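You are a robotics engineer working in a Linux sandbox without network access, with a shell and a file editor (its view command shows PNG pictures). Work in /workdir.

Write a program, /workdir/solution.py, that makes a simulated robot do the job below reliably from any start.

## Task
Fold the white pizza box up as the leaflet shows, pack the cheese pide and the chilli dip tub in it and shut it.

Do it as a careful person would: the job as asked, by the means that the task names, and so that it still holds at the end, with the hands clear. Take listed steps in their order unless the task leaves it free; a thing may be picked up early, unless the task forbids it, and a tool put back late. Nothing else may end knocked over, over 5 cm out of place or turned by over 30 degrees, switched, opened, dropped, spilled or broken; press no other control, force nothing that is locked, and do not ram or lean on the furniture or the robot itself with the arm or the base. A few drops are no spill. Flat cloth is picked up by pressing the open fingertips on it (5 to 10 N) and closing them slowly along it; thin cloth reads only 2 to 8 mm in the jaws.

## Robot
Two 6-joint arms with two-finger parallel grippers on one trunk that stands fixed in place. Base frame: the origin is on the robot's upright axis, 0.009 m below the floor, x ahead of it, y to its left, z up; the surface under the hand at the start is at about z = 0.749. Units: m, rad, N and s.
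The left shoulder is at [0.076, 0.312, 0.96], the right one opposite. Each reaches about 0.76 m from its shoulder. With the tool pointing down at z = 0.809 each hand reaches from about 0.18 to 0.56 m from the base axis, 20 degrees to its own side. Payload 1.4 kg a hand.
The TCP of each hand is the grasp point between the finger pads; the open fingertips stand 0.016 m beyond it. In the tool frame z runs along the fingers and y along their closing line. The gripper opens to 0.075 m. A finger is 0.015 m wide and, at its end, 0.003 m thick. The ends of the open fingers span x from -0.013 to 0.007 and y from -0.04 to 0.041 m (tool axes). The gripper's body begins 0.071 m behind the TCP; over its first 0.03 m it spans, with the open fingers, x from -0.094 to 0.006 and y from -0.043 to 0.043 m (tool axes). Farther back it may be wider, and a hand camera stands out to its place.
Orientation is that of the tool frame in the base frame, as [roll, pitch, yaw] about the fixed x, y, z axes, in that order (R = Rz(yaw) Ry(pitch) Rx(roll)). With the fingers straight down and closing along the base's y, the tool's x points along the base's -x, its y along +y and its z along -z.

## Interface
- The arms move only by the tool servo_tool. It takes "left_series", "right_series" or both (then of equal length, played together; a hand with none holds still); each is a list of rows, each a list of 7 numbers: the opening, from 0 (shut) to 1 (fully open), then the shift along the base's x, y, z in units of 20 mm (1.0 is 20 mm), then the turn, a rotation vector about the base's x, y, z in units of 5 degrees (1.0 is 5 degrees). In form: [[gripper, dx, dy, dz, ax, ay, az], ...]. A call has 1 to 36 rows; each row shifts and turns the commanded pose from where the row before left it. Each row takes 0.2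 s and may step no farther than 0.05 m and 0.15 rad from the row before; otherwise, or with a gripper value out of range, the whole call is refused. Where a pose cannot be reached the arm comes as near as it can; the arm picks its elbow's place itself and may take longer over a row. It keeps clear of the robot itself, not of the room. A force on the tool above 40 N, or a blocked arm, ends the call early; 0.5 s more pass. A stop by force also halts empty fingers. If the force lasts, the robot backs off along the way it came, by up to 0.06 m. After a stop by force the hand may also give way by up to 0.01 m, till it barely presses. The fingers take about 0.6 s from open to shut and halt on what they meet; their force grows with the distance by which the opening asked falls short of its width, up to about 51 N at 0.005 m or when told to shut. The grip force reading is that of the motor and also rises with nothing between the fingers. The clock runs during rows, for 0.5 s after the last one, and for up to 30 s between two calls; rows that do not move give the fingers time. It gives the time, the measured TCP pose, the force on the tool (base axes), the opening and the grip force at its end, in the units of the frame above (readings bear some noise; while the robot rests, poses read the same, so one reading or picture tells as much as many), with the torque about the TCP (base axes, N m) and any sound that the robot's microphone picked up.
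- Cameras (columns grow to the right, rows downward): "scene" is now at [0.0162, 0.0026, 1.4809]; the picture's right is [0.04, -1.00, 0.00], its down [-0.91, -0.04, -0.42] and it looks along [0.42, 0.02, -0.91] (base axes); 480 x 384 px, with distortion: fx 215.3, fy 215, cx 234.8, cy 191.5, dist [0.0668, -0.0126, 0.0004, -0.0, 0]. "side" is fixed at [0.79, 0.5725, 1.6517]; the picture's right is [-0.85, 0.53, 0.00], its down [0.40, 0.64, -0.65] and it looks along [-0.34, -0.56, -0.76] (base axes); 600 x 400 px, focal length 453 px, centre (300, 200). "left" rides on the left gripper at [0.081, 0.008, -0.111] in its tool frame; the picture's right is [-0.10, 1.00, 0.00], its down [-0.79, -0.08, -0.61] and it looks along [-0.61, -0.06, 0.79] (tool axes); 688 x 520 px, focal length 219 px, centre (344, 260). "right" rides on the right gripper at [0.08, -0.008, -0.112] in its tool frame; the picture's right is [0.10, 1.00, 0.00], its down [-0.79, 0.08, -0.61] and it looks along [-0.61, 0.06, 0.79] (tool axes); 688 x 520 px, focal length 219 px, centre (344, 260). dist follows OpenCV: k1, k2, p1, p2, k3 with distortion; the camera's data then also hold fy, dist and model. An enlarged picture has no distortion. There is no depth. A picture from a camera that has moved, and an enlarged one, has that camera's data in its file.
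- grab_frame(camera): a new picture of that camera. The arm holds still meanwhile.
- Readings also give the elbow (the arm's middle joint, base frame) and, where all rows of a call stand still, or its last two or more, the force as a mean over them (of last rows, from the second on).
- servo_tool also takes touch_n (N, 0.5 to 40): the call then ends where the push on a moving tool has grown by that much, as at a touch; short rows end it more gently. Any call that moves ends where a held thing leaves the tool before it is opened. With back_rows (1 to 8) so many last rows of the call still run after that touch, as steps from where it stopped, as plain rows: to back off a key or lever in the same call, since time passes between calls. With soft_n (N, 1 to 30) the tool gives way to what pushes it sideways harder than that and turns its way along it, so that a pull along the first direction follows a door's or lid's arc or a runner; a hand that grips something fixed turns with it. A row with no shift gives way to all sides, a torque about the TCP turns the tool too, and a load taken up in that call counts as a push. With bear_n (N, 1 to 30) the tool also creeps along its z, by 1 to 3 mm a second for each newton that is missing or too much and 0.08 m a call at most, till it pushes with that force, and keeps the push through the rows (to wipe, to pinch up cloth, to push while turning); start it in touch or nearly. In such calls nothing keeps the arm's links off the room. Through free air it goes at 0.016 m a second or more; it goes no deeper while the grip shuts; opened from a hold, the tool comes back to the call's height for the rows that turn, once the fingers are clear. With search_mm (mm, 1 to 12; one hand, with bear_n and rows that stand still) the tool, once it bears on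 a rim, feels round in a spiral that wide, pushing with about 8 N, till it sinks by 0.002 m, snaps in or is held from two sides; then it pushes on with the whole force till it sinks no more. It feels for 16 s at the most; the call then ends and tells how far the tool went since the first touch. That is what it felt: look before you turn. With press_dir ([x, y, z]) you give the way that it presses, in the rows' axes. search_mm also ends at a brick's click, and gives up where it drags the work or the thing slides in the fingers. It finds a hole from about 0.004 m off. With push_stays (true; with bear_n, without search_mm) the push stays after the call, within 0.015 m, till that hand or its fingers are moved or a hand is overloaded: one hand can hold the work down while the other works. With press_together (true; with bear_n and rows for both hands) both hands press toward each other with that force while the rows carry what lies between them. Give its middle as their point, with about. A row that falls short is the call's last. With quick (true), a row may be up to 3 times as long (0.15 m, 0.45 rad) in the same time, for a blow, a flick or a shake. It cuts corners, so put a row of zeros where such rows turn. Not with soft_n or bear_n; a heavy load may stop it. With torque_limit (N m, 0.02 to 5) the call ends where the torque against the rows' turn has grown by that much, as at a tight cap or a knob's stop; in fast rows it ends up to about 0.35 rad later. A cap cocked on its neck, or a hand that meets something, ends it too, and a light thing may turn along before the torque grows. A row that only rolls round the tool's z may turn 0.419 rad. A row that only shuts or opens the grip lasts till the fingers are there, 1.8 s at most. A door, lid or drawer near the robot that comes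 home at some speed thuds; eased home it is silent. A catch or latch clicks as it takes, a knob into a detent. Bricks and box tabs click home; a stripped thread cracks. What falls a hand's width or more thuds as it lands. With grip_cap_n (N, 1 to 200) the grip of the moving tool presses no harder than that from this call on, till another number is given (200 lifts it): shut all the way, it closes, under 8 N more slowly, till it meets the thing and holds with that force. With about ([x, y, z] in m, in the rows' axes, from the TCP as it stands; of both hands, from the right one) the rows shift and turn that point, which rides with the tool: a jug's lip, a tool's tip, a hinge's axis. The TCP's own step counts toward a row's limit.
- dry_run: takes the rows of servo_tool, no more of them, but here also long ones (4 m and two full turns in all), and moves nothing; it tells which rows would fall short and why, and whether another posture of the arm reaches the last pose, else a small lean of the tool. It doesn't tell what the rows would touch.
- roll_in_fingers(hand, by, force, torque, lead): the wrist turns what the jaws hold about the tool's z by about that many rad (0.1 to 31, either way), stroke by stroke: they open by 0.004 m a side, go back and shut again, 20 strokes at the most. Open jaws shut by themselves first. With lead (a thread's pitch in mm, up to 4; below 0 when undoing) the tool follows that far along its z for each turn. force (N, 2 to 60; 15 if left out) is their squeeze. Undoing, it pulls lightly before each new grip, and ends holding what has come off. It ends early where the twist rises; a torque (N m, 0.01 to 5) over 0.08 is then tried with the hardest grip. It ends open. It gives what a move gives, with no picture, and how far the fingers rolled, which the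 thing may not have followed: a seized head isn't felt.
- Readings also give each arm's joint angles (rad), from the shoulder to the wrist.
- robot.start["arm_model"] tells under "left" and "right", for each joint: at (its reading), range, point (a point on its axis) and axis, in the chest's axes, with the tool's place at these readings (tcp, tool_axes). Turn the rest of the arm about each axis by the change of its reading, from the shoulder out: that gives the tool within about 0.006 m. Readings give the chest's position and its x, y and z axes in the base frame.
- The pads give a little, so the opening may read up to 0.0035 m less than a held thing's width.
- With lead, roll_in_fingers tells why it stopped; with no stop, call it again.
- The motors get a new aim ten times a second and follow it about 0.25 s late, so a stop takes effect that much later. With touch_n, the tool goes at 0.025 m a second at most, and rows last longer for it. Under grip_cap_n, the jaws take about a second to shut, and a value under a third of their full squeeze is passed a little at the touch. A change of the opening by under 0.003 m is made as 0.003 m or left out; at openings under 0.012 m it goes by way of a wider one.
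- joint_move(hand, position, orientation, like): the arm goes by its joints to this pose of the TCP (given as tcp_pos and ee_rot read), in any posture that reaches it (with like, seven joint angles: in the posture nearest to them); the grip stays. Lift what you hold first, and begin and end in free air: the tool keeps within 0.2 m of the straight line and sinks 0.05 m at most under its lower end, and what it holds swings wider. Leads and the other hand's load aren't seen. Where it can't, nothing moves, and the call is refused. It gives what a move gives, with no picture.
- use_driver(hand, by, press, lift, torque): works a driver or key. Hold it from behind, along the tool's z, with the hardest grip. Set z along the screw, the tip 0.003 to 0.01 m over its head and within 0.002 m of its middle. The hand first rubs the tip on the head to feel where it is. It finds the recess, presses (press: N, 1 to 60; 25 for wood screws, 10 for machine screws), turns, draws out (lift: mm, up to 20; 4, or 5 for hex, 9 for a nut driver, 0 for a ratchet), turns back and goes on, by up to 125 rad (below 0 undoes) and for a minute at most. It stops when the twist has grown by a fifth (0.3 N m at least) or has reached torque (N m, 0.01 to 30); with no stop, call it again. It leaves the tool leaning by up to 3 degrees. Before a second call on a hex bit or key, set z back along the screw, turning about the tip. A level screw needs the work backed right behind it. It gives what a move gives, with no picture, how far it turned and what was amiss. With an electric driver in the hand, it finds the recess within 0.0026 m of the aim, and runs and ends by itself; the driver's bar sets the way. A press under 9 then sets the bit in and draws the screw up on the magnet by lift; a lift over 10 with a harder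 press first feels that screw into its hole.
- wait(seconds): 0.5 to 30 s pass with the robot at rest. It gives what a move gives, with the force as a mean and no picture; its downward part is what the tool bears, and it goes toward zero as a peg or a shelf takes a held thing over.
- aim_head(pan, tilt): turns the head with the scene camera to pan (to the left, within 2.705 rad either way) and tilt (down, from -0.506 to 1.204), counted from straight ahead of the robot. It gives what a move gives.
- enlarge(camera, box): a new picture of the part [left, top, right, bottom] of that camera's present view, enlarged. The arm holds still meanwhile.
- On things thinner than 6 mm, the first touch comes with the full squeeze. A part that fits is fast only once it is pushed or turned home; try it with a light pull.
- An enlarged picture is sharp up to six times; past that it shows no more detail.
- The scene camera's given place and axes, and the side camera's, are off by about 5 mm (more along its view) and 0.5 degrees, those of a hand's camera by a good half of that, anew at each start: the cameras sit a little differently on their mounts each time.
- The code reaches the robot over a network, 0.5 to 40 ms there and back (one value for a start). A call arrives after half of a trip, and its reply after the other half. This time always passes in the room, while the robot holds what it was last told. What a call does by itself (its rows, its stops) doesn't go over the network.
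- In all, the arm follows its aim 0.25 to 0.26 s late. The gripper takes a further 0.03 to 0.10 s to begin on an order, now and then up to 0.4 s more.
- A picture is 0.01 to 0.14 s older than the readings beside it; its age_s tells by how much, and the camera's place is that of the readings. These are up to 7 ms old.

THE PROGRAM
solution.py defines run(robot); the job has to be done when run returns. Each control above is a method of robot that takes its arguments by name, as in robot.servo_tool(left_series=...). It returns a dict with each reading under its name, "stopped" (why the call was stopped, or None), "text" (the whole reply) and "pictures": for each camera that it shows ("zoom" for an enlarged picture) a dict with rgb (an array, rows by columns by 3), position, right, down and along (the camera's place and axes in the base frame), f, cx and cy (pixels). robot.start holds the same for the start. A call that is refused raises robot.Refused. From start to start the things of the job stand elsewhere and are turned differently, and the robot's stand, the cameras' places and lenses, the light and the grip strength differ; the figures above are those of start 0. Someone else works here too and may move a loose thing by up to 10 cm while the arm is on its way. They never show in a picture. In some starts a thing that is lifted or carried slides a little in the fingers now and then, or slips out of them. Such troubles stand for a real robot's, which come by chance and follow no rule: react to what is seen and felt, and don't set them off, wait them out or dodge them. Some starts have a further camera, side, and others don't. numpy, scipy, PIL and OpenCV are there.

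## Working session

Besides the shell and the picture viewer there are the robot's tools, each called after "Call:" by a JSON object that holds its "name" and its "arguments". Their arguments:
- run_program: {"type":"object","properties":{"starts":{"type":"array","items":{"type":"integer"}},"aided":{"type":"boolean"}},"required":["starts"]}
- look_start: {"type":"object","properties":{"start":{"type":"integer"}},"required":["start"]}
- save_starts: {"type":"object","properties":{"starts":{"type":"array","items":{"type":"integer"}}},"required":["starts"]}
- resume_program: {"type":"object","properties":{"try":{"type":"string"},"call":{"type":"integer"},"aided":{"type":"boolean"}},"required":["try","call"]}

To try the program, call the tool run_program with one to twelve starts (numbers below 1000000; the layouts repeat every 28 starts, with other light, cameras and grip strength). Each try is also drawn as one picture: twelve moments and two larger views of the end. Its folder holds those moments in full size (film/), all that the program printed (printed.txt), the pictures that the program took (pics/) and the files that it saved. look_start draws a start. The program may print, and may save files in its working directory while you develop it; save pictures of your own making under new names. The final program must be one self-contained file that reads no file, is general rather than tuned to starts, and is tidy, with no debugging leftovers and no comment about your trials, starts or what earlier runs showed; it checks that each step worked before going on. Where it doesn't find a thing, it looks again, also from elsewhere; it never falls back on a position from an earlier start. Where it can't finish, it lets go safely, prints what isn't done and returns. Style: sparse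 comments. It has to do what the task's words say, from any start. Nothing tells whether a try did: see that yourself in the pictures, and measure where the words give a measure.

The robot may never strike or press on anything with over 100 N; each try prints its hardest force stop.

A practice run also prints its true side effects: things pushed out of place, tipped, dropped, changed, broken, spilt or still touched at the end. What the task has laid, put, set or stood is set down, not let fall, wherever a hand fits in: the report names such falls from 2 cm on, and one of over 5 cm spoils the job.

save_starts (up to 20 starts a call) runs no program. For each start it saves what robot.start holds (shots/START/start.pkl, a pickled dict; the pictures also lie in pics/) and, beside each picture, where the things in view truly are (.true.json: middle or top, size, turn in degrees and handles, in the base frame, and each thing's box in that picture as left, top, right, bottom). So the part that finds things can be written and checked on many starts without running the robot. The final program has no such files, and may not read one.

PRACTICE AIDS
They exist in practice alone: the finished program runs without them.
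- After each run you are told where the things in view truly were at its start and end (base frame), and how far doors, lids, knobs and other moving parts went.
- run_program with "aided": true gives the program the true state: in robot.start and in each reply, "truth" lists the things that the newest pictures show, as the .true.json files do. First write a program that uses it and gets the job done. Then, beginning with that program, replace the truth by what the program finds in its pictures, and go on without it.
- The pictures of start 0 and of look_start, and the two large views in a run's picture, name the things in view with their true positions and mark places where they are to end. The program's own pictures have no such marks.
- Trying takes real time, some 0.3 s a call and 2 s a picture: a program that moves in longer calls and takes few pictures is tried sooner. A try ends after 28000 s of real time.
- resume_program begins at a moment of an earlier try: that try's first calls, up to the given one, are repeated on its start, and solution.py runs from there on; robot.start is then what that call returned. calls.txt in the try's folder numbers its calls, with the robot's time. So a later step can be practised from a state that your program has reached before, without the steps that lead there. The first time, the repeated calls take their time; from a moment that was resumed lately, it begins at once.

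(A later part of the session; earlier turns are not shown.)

```bash
cd /workdir && ls && wc -l src/* dev/* && cat src/10_math.py src/20_arm.py src/30_box.py
```

```text
dev
exp
old
pics
runs
shots
solution.py
src
start0
tools
   82 src/10_math.py
  125 src/20_arm.py
  139 src/30_box.py
  191 src/40_vision.py
  251 src/50_motion.py
  135 src/60_bench.py
  363 src/70_job.py
   79 dev/dev.py
 1365 total
import re
from collections import namedtuple
from itertools import product

import cv2
import numpy as np
from scipy.optimize import least_squares
from scipy.spatial import cKDTree
from scipy.spatial.transform import Rotation

MM = 0.001
EX, EY, EZ = np.eye(3)
rad, deg, norm = np.radians, np.degrees, np.linalg.norm


class Failed(Exception):
    pass


def mm(*values):
    return MM * np.array(values, float)


def turn(vector):
    return Rotation.from_rotvec(vector).as_matrix()


def rotvec(matrix):
    return Rotation.from_matrix(matrix).as_rotvec()


def unit(v):
    return v / np.maximum(norm(v, axis=-1, keepdims=True), 1e-12)


def dot(a, b):
    return (a * b).sum(-1)


def wrap(angle):
    return (angle + np.pi) % (2 * np.pi) - np.pi


def heading(angle):
    return np.stack([np.cos(angle), np.sin(angle), 0 * angle], -1)


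def bearing(v):
    return np.arctan2(v[..., 1], v[..., 0])


def frame(rotation, position):
    T = np.zeros(np.broadcast_shapes(np.shape(rotation)[:-2], np.shape(position)[:-1]) + (4, 4))
    T[..., :3, :3], T[..., :3, 3], T[..., 3, 3] = rotation, position, 1
    return T


def level(position, yaw):
    return frame(turn(np.multiply.outer(yaw, EZ)), position)


def inverse(T):
    return np.linalg.inv(T)


def apply(T, points):
    return np.einsum("...ij,...j->...i", T[..., :3, :3], points) + T[..., :3, 3]


def twist(x):
    return frame(turn(x[3:]), x[:3])


def difference(A, B):
    spin = rotvec(A[..., :3, :3] @ np.swapaxes(B[..., :3, :3], -1, -2))
    return np.concatenate([A[..., :3, 3] - B[..., :3, 3], spin], -1)


def nudged(T, x):
    return frame(turn(x[..., 3:6]) @ T[..., :3, :3], T[..., :3, 3] + x[..., :3])


class Arm:
    """Kinematics and shape of one arm, as its motors read it and as it truly stands."""

    OFFSET, UPPER, FORE, CRANK, LINK = 0.02, 0.264, 0.2522, 0.2401, 0.074
    KNUCKLE = mm(-44, 0, -166.3)
    # Errors: joint zeros, joint sag per N m, shoulder mount, camera mount.
    USUAL = np.r_[[0] * 6, 0.001, 0.0015, 0.008, 0.013, [0] * 12]
    SPREAD = np.r_[[0.05] * 6, 0.002, 0.003, 0.006, 0.006, [0.008] * 3, [0.015] * 3, [0.003] * 3, [0.006] * 3]

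    def __init__(self, start, name):
        model = start["arm_model"][name]
        self.name = name
        self.side = 1 if name == "right" else -1
        self.shoulder = np.r_[model["point"][0][:2], start["chest position"][2]]
        self.limits = np.delete(model["range"], 2, axis=0)
        self.errors = self.USUAL.copy()
        self.sightings = []

    def chain(self, q):
        """The tool's pose, and a point and the direction of each joint's axis."""
        q1, q2, q3, q4, q5, q6 = np.moveaxis(np.asarray(q)[..., None], -2, 0)
        out = heading(-q1[..., 0])
        across = np.cross(EZ, out)

        def link(angle):
            return out * np.sin(angle) + EZ * np.cos(angle)

        pitch = q2 + q3 + q4
        root = self.shoulder + self.OFFSET * out
        elbow = root + self.UPPER * link(q2)
        wrist = elbow + self.FORE * link(q2 + q3 - self.CRANK)
        knuckle = wrist + self.LINK * link(pitch)
        swing = link(pitch - np.pi / 2)
        z = link(pitch) * np.sin(q5) - across * np.cos(q5)
        x = np.cross(z, swing) * np.sin(q6) - swing * np.cos(q6)
        R = np.stack([x, np.cross(z, x), z], -1)
        points = np.stack([self.shoulder + 0 * out, root, elbow, wrist, knuckle, knuckle], -2)
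        axes = np.stack([0 * out - EZ, across, across, across, swing, -z], -2)
        return frame(R, knuckle - R @ self.KNUCKLE), points, axes

    def solve(self, T):
        """Joint angles for a pose as read, and their margin (negative out of reach)."""
        x, z = T[..., :3, 0], T[..., :3, 2]
        knuckle = apply(T, self.KNUCKLE) - self.shoulder
        out = heading(bearing(knuckle))
        q5 = np.arccos(np.clip(dot(z, np.cross(out, EZ)), -1, 1))
        pitch = np.arctan2(dot(z, out), z[..., 2]) % (2 * np.pi)
        reach = dot(knuckle, out) - self.OFFSET - self.LINK * np.sin(pitch)
        height = knuckle[..., 2] - self.LINK * np.cos(pitch)
        stretch = (reach ** 2 + height ** 2 - self.UPPER ** 2 - self.FORE ** 2) / (2 * self.UPPER * self.FORE)
        bend = np.arccos(np.clip(stretch, -1, 1))
        q2 = np.arctan2(reach, height) - np.arctan2(self.FORE * np.sin(bend), self.UPPER + self.FORE * np.cos(bend))
        q3 = bend + self.CRANK
        swing = EZ * np.sin(pitch)[..., None] - out * np.cos(pitch)[..., None]
        q6 = np.arctan2(dot(x, np.cross(z, swing)), -dot(x, swing))
        q = np.stack([-bearing(knuckle), q2, q3, pitch - q2 - q3, q5, q6], -1)
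        margin = np.minimum(q - self.limits[:, 0], self.limits[:, 1] - q).min(-1)
        return q, np.minimum(margin, 2 * (0.95 - stretch))

    def load(self, q):
        T, p, axes = self.chain(q)
        p = np.moveaxis(p, -2, 0)
        centres = [(p[1] + p[2]) / 2, (p[2] + p[3]) / 2, p[4] + 0.04 * axes[..., 4, :],
                   p[4] + 0.035 * T[..., :3, 2], p[4] + 0.075 * T[..., :3, 2]]
        parts = list(zip([12.7, 9.8, 4.4, 3.9, 6.9], centres))
        levers = np.stack([sum(w * (c - p[j]) for w, c in parts[j - 1:]) for j in range(1, 5)], -2)
        return np.cross(levers, axes[..., 1:5, :])[..., 2]

    def true_pose(self, q, errors=None):
        e = self.errors if errors is None else errors
        bent = q + e[:6]
        bent[..., 1:5] += e[6:10] * self.load(q)
        mount = frame(np.eye(3), self.shoulder)
        return mount @ twist(e[10:16]) @ inverse(mount) @ self.chain(bent)[0]

    def joints_for(self, goal):
        """Joint readings at which the tool truly has this pose, and their margin."""
        asked = goal
        for _ in range(4):
            q = self.solve(asked)[0]
            asked = goal @ inverse(self.true_pose(q)) @ self.chain(q)[0]
        return self.solve(asked)

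    def calibrate(self):
        """Fit the errors to the sightings: (joints, camera on tool, box in camera, true box, weights)."""
        q, mounts, seen, true, weights = map(np.array, zip(*self.sightings))

        def residuals(x):
            e = self.USUAL + x * self.SPREAD
            misses = difference(self.true_pose(q, e) @ mounts @ twist(e[16:]) @ seen, true)
            return np.r_[(np.einsum("nij,nj->ni", weights, misses) * trust[:, None]).ravel(), x]

        trust = np.ones(len(q))
        x = (self.errors - self.USUAL) / self.SPREAD
        for _ in range(4):
            fit = least_squares(residuals, x, max_nfev=4)
            x = fit.x
            misses = norm(fit.fun[:-len(x)].reshape(-1, 6), axis=1) / trust
            trust = 1 / np.hypot(1, misses / max(3, np.median(misses)))
        self.errors = self.USUAL + x * self.SPREAD
        return misses

    def balls(self, q, gaps):
        """Balls that fill the arm at each posture: centres, radii, and height above the fingertips."""
        rows = []
        for finger in (1, -1):
            for z, back, r in ((14, -8, 2), (7, -11, 3), (0, -14, 4), (-8, -18, 5), (-17, -23, 6), (-30, -32, 8),
                               (-45, -48, 11), (-60, -92, 12)):
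                rows += [(x, finger * r, z, r, finger) for x in np.linspace(6 - r, back + r, 3 if z > -50 else 5)]
        rows += [(x, y, -83, 12, 0) for x in np.linspace(-6, -82, 4) for y in (-31, 0, 31)]
        rows += [(-44, 0, z, 30, 0) for z in np.linspace(-110, -175, 4)]
        rows += [(x, -self.side * x / 10, -125, 7, 0) for x in range(0, 71, 14)] + [(90, -9 * self.side, -123, 18, 0)]
        rows = np.array(rows, float)
        T, p, axes = self.chain(q)
        true = self.true_pose(q)
        hand = apply(true[:, None], MM * rows[:, :3] + np.multiply.outer(np.outer(gaps, rows[:, 4]) / 2, EY))
        hump = p[:, 2] + 0.05 * np.cross(unit(p[:, 3] - p[:, 2]), axes[:, 2])
        links = [p[:, 4] + s * axes[:, 4] for s in (0.04, 0.06)] + [p[:, 3] + s * axes[:, 3] for s in (-0.015, 0.015)]
        links += list(np.linspace(p[:, 3], hump, 8)) + list(np.linspace(p[:, 2], p[:, 1], 7)[:4])
        links = apply((true @ inverse(T))[:, None], np.stack(links, 1))
        count = links.shape[1]
        return (np.concatenate([hand, links], 1), MM * np.r_[rows[:, 3], [30] * count],
                MM * np.r_[16 - rows[:, 2], [250] * count])


CARD = 0.003
Panel = namedtuple("Panel", "parent corners pivot out axis")


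def sided(side, name):
    return ("right " if side > 0 else "left ") + name


def lay_out():
    """The blank's panels, lying flat: x to the right, y toward the lid. A panel's first edge is its crease."""
    def across(near, far):
        return [(-near[0], near[1]), near, far, (-far[0], far[1])]

    shapes = {"base": (None, across((121.5, -71.5), (121.5, 71.5))),
              "front": ("base", across((123, -71.5), (123, -116.5))),
              "rim": ("front", across((118.5, -116.5), (118.5, -123.4))),
              "inner": ("rim", across((118.5, -123.4), (115.8, -165.1))),
              "back": ("base", across((121.2, 71.5), (121.2, 116.5))),
              "lid": ("back", across((117.5, 116.5), (117.5, 249.5))),
              "flap": ("lid", across((111.6, 249.5), (100.2, 285.4)))}
    for s in (1, -1):
        for name, parent, corners in (
                ("side", "base", [(121.5, -68.2), (121.5, 68.2), (166.5, 68.2), (166.5, -68.2)]),
                ("front ear", sided(s, "side"),
                 [(125.3, -68.2), (164.4, -68.2), (164.4, -105.7), (154.7, -125.6), (125.3, -125.6)]),
                ("back ear", sided(s, "side"),
                 [(125.3, 68.2), (164.4, 68.2), (164.4, 101.1), (154.1, 120.8), (125.3, 120.8)]),
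                ("wing", "lid", [(117.5, 123.5), (117.5, 242.3), (153.7, 227.9), (153.7, 163.7), (146, 148.6),
                                 (139, 137.9), (130, 128.7), (124.5, 125)])):
            shapes[sided(s, name)] = (parent, [(s * x, y) for x, y in corners])
    panels = {}
    for name, (parent, corners) in shapes.items():
        corners = np.c_[MM * np.array(corners), np.full(len(corners), CARD / 2)]
        out = np.cross(unit(corners[1] - corners[0]), EZ)
        pivot = corners[:2].mean(0)
        if out @ (corners[2] - pivot) > 0:
            corners = corners[::-1]
        else:
            out = -out
        panels[name] = Panel(parent, corners, pivot, out, np.cross(out, EZ))
    return panels


PANELS = lay_out()
NAMES = list(PANELS)


def within(corners, points, grow=0.0):
    outward = unit(np.cross(np.roll(corners, -1, 0) - corners, EZ))
    return (points @ outward.T - dot(corners, outward) < grow).all(-1)


def carries(name, other):
    return other is not None and (other == name or carries(name, PANELS[other].parent))


def sample_edges(step=0.004):
    """Points along the panels' edges: owner, place, outward direction, and whether the card is cut there."""
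    found = []
    slots = [np.c_[mm((x, -66.8), (x, -61.6), (x + 36.8, -61.6), (x + 36.8, -66.8)), [CARD / 2] * 4]
             for x in (-85.8, 49)]
    for owner, corners, hole in [(i, p.corners, False) for i, p in enumerate(PANELS.values())] + [
            (0, slot, True) for slot in slots]:
        for a, b in zip(corners, np.roll(corners, -1, 0)):
            out, count = unit(np.cross(b - a, EZ)), int(norm(b - a) / step)
            for point in a + np.outer((np.arange(count) + 0.5) / count, b - a):
                if NAMES[owner] == "inner" and out[1] < -0.9 and 0.05 < abs(point[0]) < 0.085:
                    point = point + 0.0031 * out
                joined = any(within(p.corners, point + 0.0005 * out) for p in PANELS.values())
                found.append((owner, point, out, hole or not joined))
    return map(np.array, zip(*found))


EDGE_OWNER, EDGE_POINT, EDGE_OUT, EDGE_CUT = sample_edges()
CARRIED = np.array([[carries(a, b) for b in NAMES] for a in NAMES])
GRID = np.array(list(product(np.arange(-0.164, 0.17, 0.008), np.arange(-0.16, 0.29, 0.008), [CARD / 2])))
FACE_POINTS = [np.r_[GRID[within(p.corners, GRID)], EDGE_POINT[EDGE_OWNER == i]] for i, p in enumerate(PANELS.values())]


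class Box:
    """Where the box lies, and how far each panel is folded (degrees)."""

    def __init__(self, pose, angles=None):
        self.pose = pose
        self.angles = {**dict.fromkeys(NAMES, 0.0), **(angles or {})}
        frames = {None: pose}
        for name, p in PANELS.items():
            R = turn(p.axis * rad(self.angles[name]))
            frames[name] = frames[p.parent] @ frame(R, p.pivot - R @ p.pivot)
        self.frames = np.array([frames[name] for name in NAMES])
        self.centre, self.yaw = pose[:3, 3], bearing(pose[:3, 0])

    def __getitem__(self, name):
        return self.angles[name]

    def folded(self, angles):
        return Box(self.pose, {**self.angles, **angles})

    def seen_from(self, side):
        """The box in its own frame, mirrored so that this side is the right one."""
        swap = {"left": sided(-side, ""), "right": sided(side, "")}
        names = (name.partition(" ") for name in NAMES)
        return Box(np.eye(4), {swap.get(a, a) + c: self[a + b + c] for a, b, c in names})

    def frame_of(self, name):
        return self.frames[NAMES.index(name)]

    def cloud(self, without=()):
        return np.vstack([apply(T, points) for name, T, points in zip(NAMES, self.frames, FACE_POINTS)
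                          if not any(carries(other, name) for other in without)])

    def depths(self, eye, points):
        """Where the line of sight through each point meets each panel: 1 at the point, inf if it misses."""
        found = []
        for T, panel in zip(inverse(self.frames), PANELS.values()):
            origin = apply(T, eye)
            rays = apply(T, points) - origin
            depth = (CARD * (origin[2] > 0) - origin[2]) / (rays[:, 2] + 1e-12)
            hit = (depth > 0) & within(panel.corners, origin + rays * depth[:, None], 0.0003)
            found.append(np.where(hit, depth, np.inf))
        return np.array(found)

    def outline(self, eye):
        """The edges at which white card is seen to end: index, place and outward direction."""
        T = self.frames[EDGE_OWNER]
        normal, out = T[:, :3, 2], np.einsum("nij,nj->ni", T[:, :3, :3], EDGE_OUT)
        points = apply(T, EDGE_POINT)
        sight = unit(eye - points)
        facing = dot(normal, sight)
        points = points + normal * np.sign(facing)[:, None] * CARD / 2
        seen = (self.depths(eye, points - 0.001 * out).min(0) > 0.999) & (abs(facing) > 0.08)
        seen &= normal[:, 2] * np.sign(facing) > -0.1
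        band = dot(out, sight) > 0.25
        against_table = np.isinf(self.depths(eye, points + 0.003 * out).min(0))
        slot = (EDGE_OWNER == 0) & EDGE_CUT
        keep = np.flatnonzero(seen & ((EDGE_CUT & band) | (against_table & ~band) | slot))
        return keep, points[keep], out[keep]
```

```bash
cd /workdir && cat src/50_motion.py
```

```text
OPEN = 75
FINGERTIP = 0.016
STIFFNESS = np.array([80, 80, 80, 10, 10, 10.0])
FLEX = 0.001 * np.array([1, 1, 1.5, 9, 13, 13])
Row = namedtuple("Row", "part point rotation gap force edge")


def attitude(spin=0, out=0, back=0, yaw=0):
    """The right hand's rotation: fingers down, camera to the front; spun, leant to the front and outward, yawed."""
    down = np.array([[0, -1, 0], [-1, 0, 0], [0, 0, -1.0]])
    return turn(EZ * rad(yaw)) @ turn(EY * rad(out)) @ turn(EX * rad(back)) @ turn(EZ * rad(spin)) @ down


class Path:
    """The way of a fingertip (finger 1 or -1) or of the middle between both (0), in mm from an origin.

    It is written for the box's right side and mirrored for its left."""

    def __init__(self, hand, origin, finger=0, side=None, rows=()):
        self.hand, self.origin, self.finger, self.side = hand, origin, finger, side or hand.side
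        self.rows, self.axes = list(rows), origin[:3, :3] * [self.side, 1, 1]

    def to(self, point=None, rotation=None, gap=None, force=None, edge=None, part=None, speed=80):
        goal = Row(part, point, rotation, gap, force, edge)
        last = self.rows[-1] if self.rows else Row("start", point, rotation, gap, (0, 0, 0), edge or 0)
        goal = Row(*(a if b is None else b for a, b in zip(last, goal)))
        spin = rotvec(goal.rotation @ last.rotation.T)
        way = max(norm(np.subtract(goal.point, last.point)), 100 * norm(spin), abs(goal.gap - last.gap) / 2)
        count = int(np.ceil(max(way / (0.2 * speed), norm(np.subtract(goal.force, last.force)) / 5, 1)))
        for t in np.arange(1, count + 1) / count:
            point, gap, force, edge = (np.multiply(last[i], 1 - t) + np.multiply(goal[i], t) for i in (1, 3, 4, 5))
            self.rows.append(Row(goal.part, point, turn(t * spin) @ last.rotation, gap, force, edge))
        return self

    def pick(self, rows):
        return Path(self.hand, self.origin, self.finger, self.side, rows)

    def __getitem__(self, part):
        return self.pick([row for row in self.rows if row.part == part])

    def solve(self):
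        """For each row: joint angles, their offsets that give the force, the opening, and the margin of reach."""
        _, points, rotations, gaps, forces, edges = map(np.array, zip(*self.rows))
        points = self.origin[:3, 3] + MM * points @ self.axes.T
        rotations = self.axes @ rotations * [1, self.side, 1]
        tips = np.c_[MM * edges, -self.side * self.finger * MM * gaps / 2, np.full(len(gaps), FINGERTIP)]
        q, margin = self.hand.joints_for(frame(rotations, points) @ frame(np.eye(3), -tips))
        tool, pivots, joint_axes = self.hand.chain(q)
        push = dot(np.cross(joint_axes, apply(tool, tips)[:, None] - pivots), (forces @ self.axes.T)[:, None])
        push *= 1 / STIFFNESS + FLEX
        return q, push, MM * gaps, np.minimum(margin, self.hand.solve(self.hand.chain(q + push)[0])[1])


class Hand(Arm):
    """An arm with its present readings and orders."""

    def __init__(self, start, name):
        super().__init__(start, name)
        self.read(start)
        self.aim, self.opening, self.trim = self.q, self.gap, np.zeros(6)
        self.astray, self.gains = False, (1, 1, 1)
        self.mount = inverse(self.chain(self.q)[0]) @ View(start["pictures"][name]).given
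        self.home = self.solve(frame(attitude(-90 - 50 * self.side), self.shoulder + mm(150, -210 * self.side, 20)))[0]

    def read(self, reply):
        rotation = Rotation.from_euler("xyz", reply[self.name + "_ee_rot"]).as_matrix()
        self.q = self.solve(frame(rotation, reply[self.name + "_tcp_pos"]))[0]
        self.gap = reply[self.name + "_finger_gap"]

    def bent(self):
        return self.q - FLEX * STIFFNESS * (self.aim - self.q)

    def pose(self):
        return self.true_pose(self.bent())

    def tip(self):
        return apply(self.pose(), FINGERTIP * EZ)

    def force(self):
        """The push of the fingertips, from how far each joint trails its aim."""
        tool, pivots, axes = self.chain(self.q)
        friction = np.array([0.7, 1.2, 1.2, 0.12, 0.1, 0.06])
        levers = np.cross(axes, apply(tool, FINGERTIP * EZ) - pivots) / friction[:, None]
        return np.linalg.lstsq(levers, STIFFNESS * (self.aim - self.q) / friction, rcond=None)[0]

    def rows_to(self, aims, gaps):
        poses = self.chain(np.r_[[self.aim], aims])[0]
        steps = difference(poses[1:], poses[:-1]) / np.repeat([0.02, rad(5)], 3)
        return np.c_[np.clip(gaps / (MM * OPEN), 0, 1), steps]


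class Room:
    """What the arms have to keep clear of."""

    def __init__(self, table, points, arms=()):
        self.table, self.tree = table, cKDTree(points)
        self.arms = [(cKDTree(c[:, r == size].reshape(-1, 3)), size) for c, r, _ in arms for size in np.unique(r)]

    def slack(self, hand, q, gaps, touching=0.0):
        """The least room to spare in these postures; so much of the fingers' ends may touch things."""
        centres, radii, heights = hand.balls(q, gaps)
        body = heights > touching
        near = np.minimum(self.tree.query(centres[:, body], distance_upper_bound=0.07)[0], centres[:, body, 2] - self.table)
        beyond = np.maximum(centres - hand.shoulder - mm(90, 0, -75), 0)
        slacks = [near - radii[body] - 0.002, np.hypot(beyond[..., 0], beyond[..., 2]) - radii - 0.016]
        slacks += [tree.query(centres, distance_upper_bound=0.1)[0] - radii - size - 0.024 for tree, size in self.arms]
        return min(s.min() for s in slacks)

    def best(self, paths, touching=0.02, enough=0.006):
        """The first of these paths that leaves enough room, or else the roomiest."""
        best, most = None, -0.003
        paths = numbered(paths)  #dev
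        for path in paths:
            q, push, gaps, margin = path.pick(path.rows[::-2]).solve()
            slack = 0.1 * (margin.min() - 0.06)
            if slack > most:
                slack = min(slack, self.slack(path.hand, q, gaps, touching))
            if slack > most:
                best, most = path, slack
            if slack >= enough:
                break
        if best is None:
            why(self, touching)  #dev
            raise Failed("no way for the hand within reach")
        log("    plan", best.hand.name, round(most * 1000), "#%d" % best.number)  #dev
        return best


def sweep(path):
    q, push, gaps, _ = path.pick(path.rows[::-2]).solve()
    return path.hand.balls(np.r_[q, q + push], np.r_[gaps, gaps])


def padded(rows, count):
    return rows[np.minimum(np.arange(count), len(rows) - 1)]


class Rig:
    """Moves both arms."""

    def __init__(self, robot):
        self.robot = robot
        self.left, self.right = self.hands = [Hand(robot.start, name) for name in ("left", "right")]

    def other(self, hand):
        return self.left if hand is self.right else self.right

    def call(self, tool, **arguments):
        reply = getattr(self.robot, tool)(**arguments)
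        for hand in self.hands:
            hand.read(reply)
        return reply

    def send(self, orders, **options):
        """Play joint aims and openings, given for each hand that moves."""
        count = max(len(aims) for aims, _ in orders.values())
        orders = {hand: np.c_[np.r_[[hand.aim], padded(aims, count)], np.r_[hand.opening, padded(gaps, count)]]
                  for hand, (aims, gaps) in orders.items()}
        rows = np.array([hand.rows_to(o[1:, :6], o[1:, 6]) for hand, o in orders.items()])
        splits = 1 + np.maximum(norm(rows[..., 1:4], axis=-1) / 2.3, norm(rows[..., 4:], axis=-1) / 1.6).max(0) // 1
        times = np.concatenate([i + np.arange(1, n + 1) / n for i, n in enumerate(splits)])
        for chunk in np.array_split(times, -(-len(times) // 36)):
            parts = {hand: np.transpose([np.interp(chunk, range(count + 1), column) for column in o.T])
                     for hand, o in orders.items()}
            series = {hand.name + "_series": hand.rows_to(p[:, :6], p[:, 6]).tolist() for hand, p in parts.items()}
            reply = self.call("servo_tool", **series, **options)
            for hand, part in parts.items():
                hand.aim, hand.opening = part[-1, :6], part[-1, 6]
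            if reply["stopped"] or "out of reach" in reply["text"]:
                rest = {hand: (np.array([hand.aim]), np.array([hand.opening])) for hand in self.hands}
                for hand in self.hands if reply["stopped"] else parts:
                    hand.aim = hand.q
                slip = re.search(r"row (\d+).*held thing left", reply["stopped"] or "")
                if not slip:
                    for hand in parts:
                        hand.trim, hand.astray = np.zeros(6), True
                    raise Failed("the arm stopped short: %s" % (reply["stopped"] or "out of reach"))
                first = int(np.ceil(chunk[min(int(slip[1]), len(chunk)) - 1]))
                return self.send({**rest, **{hand: (o[first:, :6], o[first:, 6]) for hand, o in orders.items()}})

    def play(self, *paths, **options):
        orders = {}
        for path in paths:
            q, push, gaps, _ = path.solve()
            orders[path.hand] = (q + push + np.outer(0.5 ** np.arange(1, len(q) + 1), path.hand.trim), gaps)
            path.hand.trim = np.zeros(6)
        self.send(orders, **options)
        trace(self, paths)  #dev

    def follow(self, path, most):
        """Play row by row, pushing harder (up to so many newtons) while the hand lags. Tells if it got to the end."""
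        hand, (q, push, gaps, _) = path.hand, path.solve()
        i = stalls = extra = 0
        while i < len(q) and stalls < 8:
            force = path.axes @ path.rows[i].force
            extra = np.clip(extra, -norm(force), most - norm(force))
            hand.trim = push[i] * extra / norm(force)
            self.send({hand: (np.clip([q[i] + push[i] + hand.trim], *(hand.limits + [0.02, -0.02]).T), gaps[[i]])})
            trace(self, [path], i)  #dev
            lag = (apply(hand.true_pose(q[i]), FINGERTIP * EZ) - hand.tip()) @ unit(force) / MM
            extra += np.clip((0.35 + 0.15 * stalls) * lag, -3, 3)
            i, stalls = (i + 1, 0) if lag < (1.5 if i < len(q) - 1 else 0.8) else (i, stalls + 1)
        trace(self, [path])  #dev
        return i >= len(q) - 1

    def route(self, hand, goal, gap, room):
        """Joint aims from where the hand is to a posture, over the things in the room."""
        def raised(q, rise, retreat):
            T = hand.chain(q)[0]
            inward = unit((hand.shoulder - T[:3, 3]) * [1, 1, 0])
            for back in np.arange(retreat, 0.2, 0.02):
                via, margin = hand.solve(nudged(T, np.r_[rise * EZ + back * inward, 0, 0, 0]))
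                if rise and margin > 0.04:
                    return via
            return q

        best, most = None, -np.inf
        for rise, retreat in product((0, 0.04, 0.08, 0.13, 0.2), (0, 0.06)):
            ends = [q if norm(q - hand.home) < 0.1 else raised(q, rise, retreat) for q in (hand.aim, goal)]
            corners = [hand.aim, *ends, goal]
            legs = [np.linspace(a, b, 1 + int(np.ceil(abs((b - a) * [12, 12, 12, 9, 9, 7.5]).max())))[1:]
                    for a, b in zip(corners, corners[1:])]
            aims = np.vstack(legs + [goal])
            slack = room.slack(hand, aims, np.full(len(aims), max(gap, hand.opening)))
            if slack > most + 0.002:
                best, most = aims, slack
            if slack > 0.012:
                break
        return best

    def travel(self, room, *paths, **options):
        """Bring each hand to where its path starts."""
        orders = {}
        for path in paths:
            q, _, gaps, _ = path["start"].solve()
            aims = self.route(path.hand, q[0], gaps[0], room)
            orders[path.hand] = (aims, np.linspace(path.hand.opening, gaps[0], len(aims) + 1)[1:])
        self.send(orders, **options)

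    def park(self, room, *hands):
        away = [hand for hand in hands or self.hands if norm(hand.aim - hand.home) > 0.01]
        if away:
            self.send({hand: (self.route(hand, hand.home, 0, room), np.array([hand.opening])) for hand in away})
        for hand in away:
            if hand.astray:
                T = hand.chain(hand.home)[0]
                self.call("joint_move", hand=hand.name, position=T[:3, 3].tolist(),
                          orientation=Rotation.from_matrix(T[:3, :3]).as_euler("xyz").tolist())
                hand.astray = False
```

```bash
cd /workdir && cat src/70_job.py
```

```text
LEANS = sorted(product((0, 12, 24, 36), (0, 12, 24, 36)), key=lambda lean: np.hypot(*lean))


def pressing(hand, origin, point, rotation, force, hover=70):
    x, y = point
    path = Path(hand, origin).to((x, y, hover), rotation, 0)
    return path.to((x, y, 14), part="press").to((x, y, 1), speed=40).to((x, y, 3), force=(0, 0, -force))


def let_go(path, hover=70):
    x, y, _ = path.rows[-1].point
    return path.to(force=(0, 0, 0), part="leave").to((x, y, hover))


def on_panel(angles, name, point):
    """Where a point of the flat blank (mm) gets to when the panels are folded so."""
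    return apply(Box(np.eye(4), angles).frame_of(name), mm(*point)) / MM


def arc(start, end, step=8):
    return np.linspace(start, end, 1 + int(np.ceil(abs(end - start) / step)))


def rest_after(angle):
    """The angle that a crease springs back to."""
    return 0.6 * angle - 3


def roll_under(path, y, flattest):
    """Lift the side's edge by friction, and walk the finger's pad under it from one corner to the other."""
    path.to((173, y, 65), attitude(0, 7, 0, 8), OPEN, edge=-7)
    path.to((172, y, 12), part="down").to((171, y, -7), speed=40)
    path.to((168, y, -3), part="under", speed=20).to((164, y, -1), force=(-3.5, 0, -1.5), speed=5)
    path.to((164, y, 16), force=(-3.5, 0, 0), speed=30)
    for out, back, yaw in ((7, 30, 8), (15, 30, -8), (35, 25, -8), (flattest - 5, 15, -8)):
        path.to(rotation=attitude(0, out, back, yaw), speed=30)
    path.to((154, y, 7), attitude(0, flattest), force=(-1, 0, 0), speed=30)


class Job(Bench):
    def crowding(self, poses, room):
        rim = apply(poses[..., None, :, :], EDGE_POINT[EDGE_CUT][::5])
        return (np.maximum(room - self.plan.at(self.space, rim).min(-1), 0) / 0.01) ** 2

    def work_place(self):
        """A pose for the blank, lid away from the robot, that both hands reach and that is clear of other things."""
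        x, y, yaw = np.array(list(product(np.arange(0.33, 0.48, 0.01), np.arange(-0.2, 0.1, 0.01), range(-16, 17, 4)))).T
        poses = level(np.c_[x, y, 0 * x + self.table], rad(yaw - 90))
        front = apply(poses[:, None], mm((-135, -120, 0), (135, -120, 0)))
        beside = apply(poses[:, None], mm((-185, -10, 0), (185, -10, 0)))
        cost = ((x - 0.38) / 0.04) ** 2 + (y / 0.05) ** 2 + (yaw / 10) ** 2 + self.crowding(poses, 0.03)
        cost += (np.maximum(0.38 - x - 0.22 * abs(rad(yaw)), 0) / 0.008) ** 2
        cost += (np.maximum(self.plan.at(self.overhang, front).max(-1) + 0.005, 0) / 0.01) ** 2
        cost += (np.maximum(0.05 - self.plan.at(self.space, beside).min(-1), 0) / 0.01) ** 2
        return poses[cost.argmin()]

    def slide_way(self, goal):
        """Poses that take the blank to the goal, clear of other things and on the table."""
        start, end = (apply(pose, BLANK_MIDDLE) for pose in (self.box.pose, goal))
        detours = np.array(list(product(np.arange(-0.12, 0.121, 0.015), np.arange(-0.21, 0.121, 0.015), [0])))
        bends = (norm(detours[:, None] - detours, axis=-1) / 0.03) ** 2
        straight = norm(detours, axis=1).argmin()
        short = wrap(bearing(goal[:3, 0]) - self.box.yaw)
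        ways = []
        for angle in [short] + [short - np.sign(short) * 2 * np.pi] * int(abs(short) > rad(140)):
            t = np.linspace(0, 1, max(6, int(abs(angle) / rad(10)) + 2))
            poses = level((start + np.outer(t, end - start))[:, None] + detours, 0.0)
            poses = poses @ level(np.zeros(3), self.box.yaw + t * angle)[:, None] @ level(-BLANK_MIDDLE, 0.0)
            costs = self.crowding(poses, 0.035)
            costs += (np.maximum(self.plan.at(self.overhang, apply(poses, BLANK_MIDDLE)) + 0.21, 0) / 0.02) ** 2
            total, steps = np.where(np.arange(len(detours)) == straight, 0, np.inf), []
            for cost in costs[1:]:
                steps.append((total + bends).argmin(1))
                total = (total + bends).min(1) + cost + 1
            nodes = [straight]
            for step in steps[::-1]:
                nodes.insert(0, step[nodes[0]])
            ways.append((total[straight], poses[np.arange(len(t)), nodes]))
        return min(ways, key=lambda way: way[0])[1]

    def drag_paths(self, hand, way):
        spots = mm(*[(s * x, y, 0) for s in (1, -1) for x, y in
                     ((143, -45), (143, 0), (143, 45), (95, -140), (95, 170), (95, 220), (70, 262), (0, 262), (0, -140))])
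        tracks = apply(way[:, None], spots)
        middles = apply(way, BLANK_MIDDLE)[:, None]
        merit = (hand.side * (middles - tracks)[..., 1]).min(0)
        merit -= np.maximum(norm((tracks - hand.shoulder)[..., :2], axis=-1).max(0) - 0.45, 0)
        merit -= self.plan.at(self.overhang, tracks).max(0) > -0.03
        origin = level(self.table * EZ, rad(-90))
        for i in np.argsort(-merit)[:3]:
            track = apply(inverse(origin), tracks[:, i]) / MM * [hand.side, 1, 0]
            for (out, back), spin in product(LEANS, (45, 90, 0)):
                path = pressing(hand, origin, track[0, :2], attitude(spin, out, back), 7, hover=45)
                for before, point in zip(track, track[1:]):
                    pull = unit(point - before) * min(2.8, norm(track[-1] - track[0]) / 4)
                    path.to(point + 3 * EZ, force=pull - 7 * EZ, part="drag", speed=60)
                yield let_go(path, 45)

    def place_blank(self):
        self.survey()
        goal = self.work_place()
        for _ in range(10):
            way = self.slide_way(goal)
            self.clear_tub(way)
            miss = difference(goal, self.box.pose)
            log("  goal", goal[:2, 3], deg(bearing(goal[:3, 0])), "miss", (miss[:2] * 1000).round(), deg(miss[5]).round())  #dev
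            if norm(miss[:3]) < 0.015 and abs(miss[5]) < rad(5):
                return
            way = way[:8]
            right = self.room().best(self.drag_paths(self.right, way))
            left = self.room(right).best(self.drag_paths(self.left, way))
            self.travel(self.room(), left, right)
            if self.sight(self.right):
                for part in ("press", "drag", "leave"):
                    self.play(left[part], right[part])
                self.box = Box(way[-1])
            self.look()
            self.survey()
        raise Failed("the blank does not slide into place")

    def tub_paths(self, spot):
        origin = level(self.tub - TUB_HEIGHT * EZ, rad(-90))
        x, y, _ = apply(inverse(origin), spot) / MM
        for lean, yaw in product((0, 12, 24, 36), (0, 30, -30, 60, 90, -60)):
            path = Path(self.right, origin).to((0, 0, 65), attitude(0, 0, lean, yaw), OPEN)
            path.to((0, 0, 13), part="down", speed=50).to(gap=30, part="grip")
            path.to((0, 0, 27), part="carry").to((x, y, 27)).to((x, y, 10), speed=30)
            yield path.to(gap=OPEN, part="leave").to().to((x, y, 65))

    def clear_tub(self, way):
        """Set the tub aside if it stands where the blank or the hands have to go."""
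        if self.tub is None:
            raise Failed("the tub is not in sight")
        swept = cKDTree(apply(way[:, None], GRID[covers(GRID)]).reshape(-1, 3)[:, :2])
        beside = apply(way[-1], mm((190, -10, 0), (160, -120, 0), (170, 150, 0)))[:, :2]

        def space(points):
            return np.minimum(swept.query(points[..., :2])[0], cKDTree(beside).query(points[..., :2])[0] - 0.025)

        if space(self.tub) > 0.055:
            return
        spots = np.array(list(product(np.arange(0.27, 0.52, 0.015), np.arange(-0.56, -0.15, 0.015), [self.table])))
        cost = norm(spots - self.tub, axis=1) + 10 * np.maximum(0.1 - space(spots), 0)
        cost += 20 * np.maximum(self.plan.at(self.overhang, spots) + 0.06, 0)
        cost += 5 * np.maximum(0.035 - self.plan.at(self.space, spots), 0)
        spot = spots[cost.argmin()]
        for _ in range(3):
            path = self.room(without=["tub"]).best(self.tub_paths(spot))
            self.travel(self.room(), path)
            expected, self.tub = self.tub, find_tub(Plan(self.hand_view(self.right), self.tub, 0.15, 0.001))
            log("  tub", expected, self.tub, "to", spot)  #dev
            if self.tub is None:
                raise Failed("the tub is not where it was seen")
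            if norm(self.tub - expected) < 0.006:
                break
        path.origin = level(self.tub - TUB_HEIGHT * EZ, rad(-90))
        self.play(path["down"])
        self.play(path["grip"], grip_cap_n=8)
        self.call("wait", seconds=1)
        self.play(path["carry"])
        self.play(path["leave"])
        self.tub = spot + TUB_HEIGHT * EZ
        self.park(self.room())

    def holding(self, hand, spots, force, room):
        return room.best(let_go(pressing(hand, self.box.pose, spot, attitude(spin, out, back), force))
                         for spot in spots for (out, back), spin in product(LEANS[:9], (0, 30, -30, 60, 90, -60)))

    def approach(self, *paths):
        """Bring the hands over their work, and make sure that the box is still there."""
        self.travel(self.room(), *paths)
        if not self.sight(paths[0].hand):
            raise Failed("the box is not where it was seen")

    def hand_over(self, leaving, holding):
        self.play(leaving["leave"])
        self.travel(self.room(), holding)
        self.play(holding["press"])

    def side_paths(self, hand, angle):
        """Get a finger under a flat side, or behind one that stands, and fold it to an angle."""
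        now = self.box[sided(hand.side, "side")]
        for flattest, y, back in product((55, 48, 42), (-10, -35, 15), (0, 12, 24)):
            path = Path(hand, self.box.pose, finger=1)

            def push(angles, part):
                for a in angles:
                    point = on_panel({"right side": a}, "right side", (155, y, 0))
                    force = np.interp(a, (15, 130, 150), (2, 4, 16)) * (part == "fold") * turn(-EY * rad(a))[:, 2]
                    path.to(point, attitude(0, np.clip(66 - 0.75 * a, 0, flattest), back), force=force, edge=0, part=part)

            if now > 25:
                path.to((175, y, 70), attitude(0, np.clip(80 - 0.75 * now, 0, flattest), back), OPEN)
                path.to((175, y, 15), part="down")
                push([now - 12], "down")
            else:
                roll_under(path, y, flattest)
            push(arc(max(now - 4, 15), angle), "fold")
            push(arc(angle, rest_after(angle) - 12, 12), "ease")
            yield path.to((140, y, 70), part="leave")

    def stopping(self, hand, y, room):
        """Keep the blank from sliding toward this hand, but leave it free to tip."""
        angle = self.box[sided(hand.side, "side")]
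        if angle < 25:
            return self.holding(hand, [(145, y)], 18, room)

        def path(lean, back):
            way = Path(hand, self.box.pose).to((165, y, 70), attitude(0, lean + 90 - angle, back), 0)
            way.to((134, y, 3), part="press").to((127, y, 2), speed=20).to((127, y, 0), force=(0, 0, -9))
            return way.to(force=(0, 0, 0), part="leave").to((140, y, 10)).to((165, y, 70))

        return room.best((path(*leans) for leans in product((24, 16, 32), (0, 12, 24))), touching=0.06)

    def fold_side(self, hand, angle):
        name, helper = sided(hand.side, "side"), self.other(hand)
        work = self.room(without=[name]).best(self.side_paths(hand, angle))
        room = self.room(work)
        hold = self.holding(helper, [(x, y) for x in (10, 35, 60) for y in (0, -30, 30)], 24, room)
        if self.box[name] > 25:
            self.approach(work, hold)
            self.play(work["down"], hold["press"])
        else:
            stop = self.stopping(helper, work.rows[0].point[1], room)
            self.approach(work, stop)
            self.play(work["down"], stop["press"])
            self.play(work["under"])
            self.hand_over(stop, hold)
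        self.follow(work["fold"], 23)
        self.call("wait", seconds=10)
        self.ease_off(work, hold)
        self.look(**{name: (0, angle)}, **{sided(hand.side, end): (-16, 6) for end in ("front ear", "back ear")})

    def ease_off(self, work, hold):
        self.play(work["ease"])
        self.play(work["leave"])
        self.play(hold["leave"])

    def turn_paths(self, hand, part, grips, goal):
        """Pinch a panel and turn it about its crease; the paths that get nearest to the goal come first."""
        box, name = self.box.seen_from(hand.side), sided(1, part)
        now, paths = box[name], []
        for point, rotation in grips:
            def at(angle, spin=None, rise=0):
                T, S = (box.folded({name: a}).frame_of(name) for a in (angle, angle if spin is None else spin))
                return apply(T, mm(*point)) / MM + rise * EZ, S[:3, :3] @ rotation

            angles = arc(now, goal, 6)
            probe = Path(hand, self.box.pose, rows=[Row("", *at(a), 0, (0, 0, 0), 0) for a in angles])
            angles = angles[probe.solve()[3] > 0.12]
            if len(angles) < 2 or abs(angles[0] - now) > 52:
                continue
            first, last = angles[[0, -1]]
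            path = Path(hand, self.box.pose).to(*at(now, first, 45), 36).to(*at(now, first), part="down")
            path.to(*at(first), 0, part="grip", speed=30).to()
            for a in arc(first, last, 14):
                path.to(*at(a), part="fold")
            for a in arc(last, max(rest_after(last) + 5, first), 14):
                path.to(*at(a), part="ease")
            path.to(gap=26).to().to(*at(a, rise=45), part="leave")
            paths.append((abs(goal - last) // 10, path))
        return [path for _, path in sorted(paths, key=lambda pair: pair[0])]

    def fold_ear(self, hand, end, angle):
        name, way = sided(hand.side, end + " ear"), 1 if end == "back" else -1
        upright = turn(EY * np.pi / 2)
        grips = [((146, way * y, 1.5), upright @ attitude(spin + 90 - 90 * way, 0, -way * lean))
                 for lean in (0, -12, 12, -22) for y, spin in ((107, 0), (114, 180))]
        work = self.room(without=[name]).best(self.turn_paths(hand, end + " ear", grips, angle), touching=0.04)
        hold = self.holding(self.other(hand), [(x, y) for x in (30, 55, 80) for y in (0, -20, 20)], 16, self.room(work))
        self.approach(work, hold)
        self.play(work["down"], hold["press"])
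        self.play(work["grip"], grip_cap_n=40)
        self.play(work["fold"])
        self.call("wait", seconds=6)
        self.ease_off(work, hold)
        self.look(**{sided(hand.side, "side"): (60, 110), name: (-15, 140)})

    def tip_paths(self, hand, wall, angle):
        """Hold a side and stand the box on a wall that lies on the table, which folds that wall."""
        box, panel = self.box.seen_from(hand.side), PANELS[wall]
        way = panel.out[1]
        for shift, lean in product((0.09, 0.12, 0.06, 0.15, 0.03), (-20, -12) if way < 0 else (32, 24, 16)):
            grip = box.frame_of("right side") @ frame(turn(EY * np.pi / 2) @ attitude(0, 0, lean), mm(140, -30 * way - 4, 1.5))

            def at(a, rise=0):
                R = turn(-panel.axis * rad(a))
                T = frame(R, panel.pivot - R @ panel.pivot - shift * panel.out * np.interp(a, (15, 55, 90), (0, 1, 0.9))) @ grip
                return T[:3, 3] / MM + rise * EZ, T[:3, :3]

            path = Path(hand, self.box.pose).to(*at(0, 50), 36).to(*at(0), part="down")
            path.to(gap=0, part="grip", speed=30).to()
            for a in arc(0, angle):
                path.to(*at(a), force=(0, 0, -np.interp(a, (0, 20, 55, 75), (0, 2, 2, 7))), part="fold")
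            for a in arc(angle, 0):
                path.to(*at(a), force=(0, 0, 0), part="ease")
            yield path.to(gap=36, part="leave").to().to(*at(0, 50))

    def raise_wall(self, wall, angle):
        paths = (path for pair in zip(*(self.tip_paths(hand, wall, angle) for hand in self.hands)) for path in pair)
        work = self.room(without=["base"]).best(paths)
        self.approach(work)
        self.play(work["down"])
        self.play(work["grip"], grip_cap_n=50)
        self.play(work["fold"])
        snap(self, "scene")  #dev
        self.call("wait", seconds=8)
        self.play(work["ease"])
        self.play(work["leave"])
        self.look(**{wall: (0, 90)})

    def bracing(self, hand, room):
        """Hold a side upright, pressing the box onto the table."""
        x = on_panel({"right side": self.box[sided(hand.side, "side")]}, "right side", (140, 0, 1.5))[0]

        def path(y, back):
            way = Path(hand, self.box.pose).to((x, y, 70), attitude(0, 0, back), 36)
            way.to((x, y, 14), part="press").to((122, y, 4), speed=40).to((121.5, y, 3), gap=0, force=(0, 0, -2), speed=30)
            way.to().to(force=(0, 0, -20))
            return way.to(force=(0, 0, 0), part="leave").to(gap=36).to().to((x, y, 70))

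        return room.best((path(*place) for place in ((8, 0), (14, 10), (20, 20))), touching=0.05)

    def roll_paths(self, hand):
        """One finger tips the inner wall over the ears; the other then backs the front wall, and both squeeze."""
        now = self.box["front"]
        for x, out in product((20, 45, 67), (28, 36, 18)):
            def point(front, bend):
                rim = min(0.85 * bend, 90)
                edge = on_panel({"front": front, "rim": rim, "inner": bend - rim}, "inner", (x, -165, 0))
                overlap = np.interp(bend, (115, 155), (12, 3))
                return edge + turn(-EX * rad(max(front + bend, 110))) @ (0, overlap, -1) - 1.5 * EY

            def push(force, slope):
                return force * turn(-EX * rad(slope))[:, 1]

            path = Path(hand, self.box.pose, finger=1).to(point(now, 0) + (0, -10, 35), attitude(90, out), 0, edge=4)
            path.to(point(now, 0) + (0, -8, -4), part="down")
            for front in arc(now, 90, 7):
                path.to(point(front, max(front - 70, 0) / 2), force=push(2, front - 85), part="tip")
            for bend in arc(20, 155, 9):
                front = np.interp(bend, (60, 90), (91, 89.5))
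                spot = point(front, bend)
                path.to(spot, gap=min(bend - 20, spot[1] + 86), force=push(7, bend - 2), part="fold")
            lifting = turn(EX * rad(-10)) @ attitude(90, out)
            path.to(rotation=lifting, gap=40)
            path.to(gap=30, force=(0, -2, 0), part="squeeze", speed=30)
            path.to((x, -62, 12), gap=8, force=(0, 0, 0), speed=20).to(rotation=attitude(90, out), gap=3, speed=30)
            yield path.to((x, -52, 12), gap=32, part="ease", speed=30).to().to((x, -52, 70), part="leave")

    def roll_front(self):
        work = self.room(without=["front"]).best(p for pair in zip(*map(self.roll_paths, self.hands)) for p in pair)
        hold = self.bracing(self.other(work.hand), self.room(work))
        self.approach(work, hold)
        self.play(work["down"], hold["press"], grip_cap_n=40)
        self.play(work["tip"])
        self.follow(work["fold"], 16)
        self.play(work["squeeze"])
        snap(self, work.hand)  #dev
        self.ease_off(work, hold)
        snap(self, work.hand)  #dev
        self.box = self.box.folded({"front": 90, "rim": 90, "inner": 90, "left side": 89, "right side": 89})
        self.look()
```

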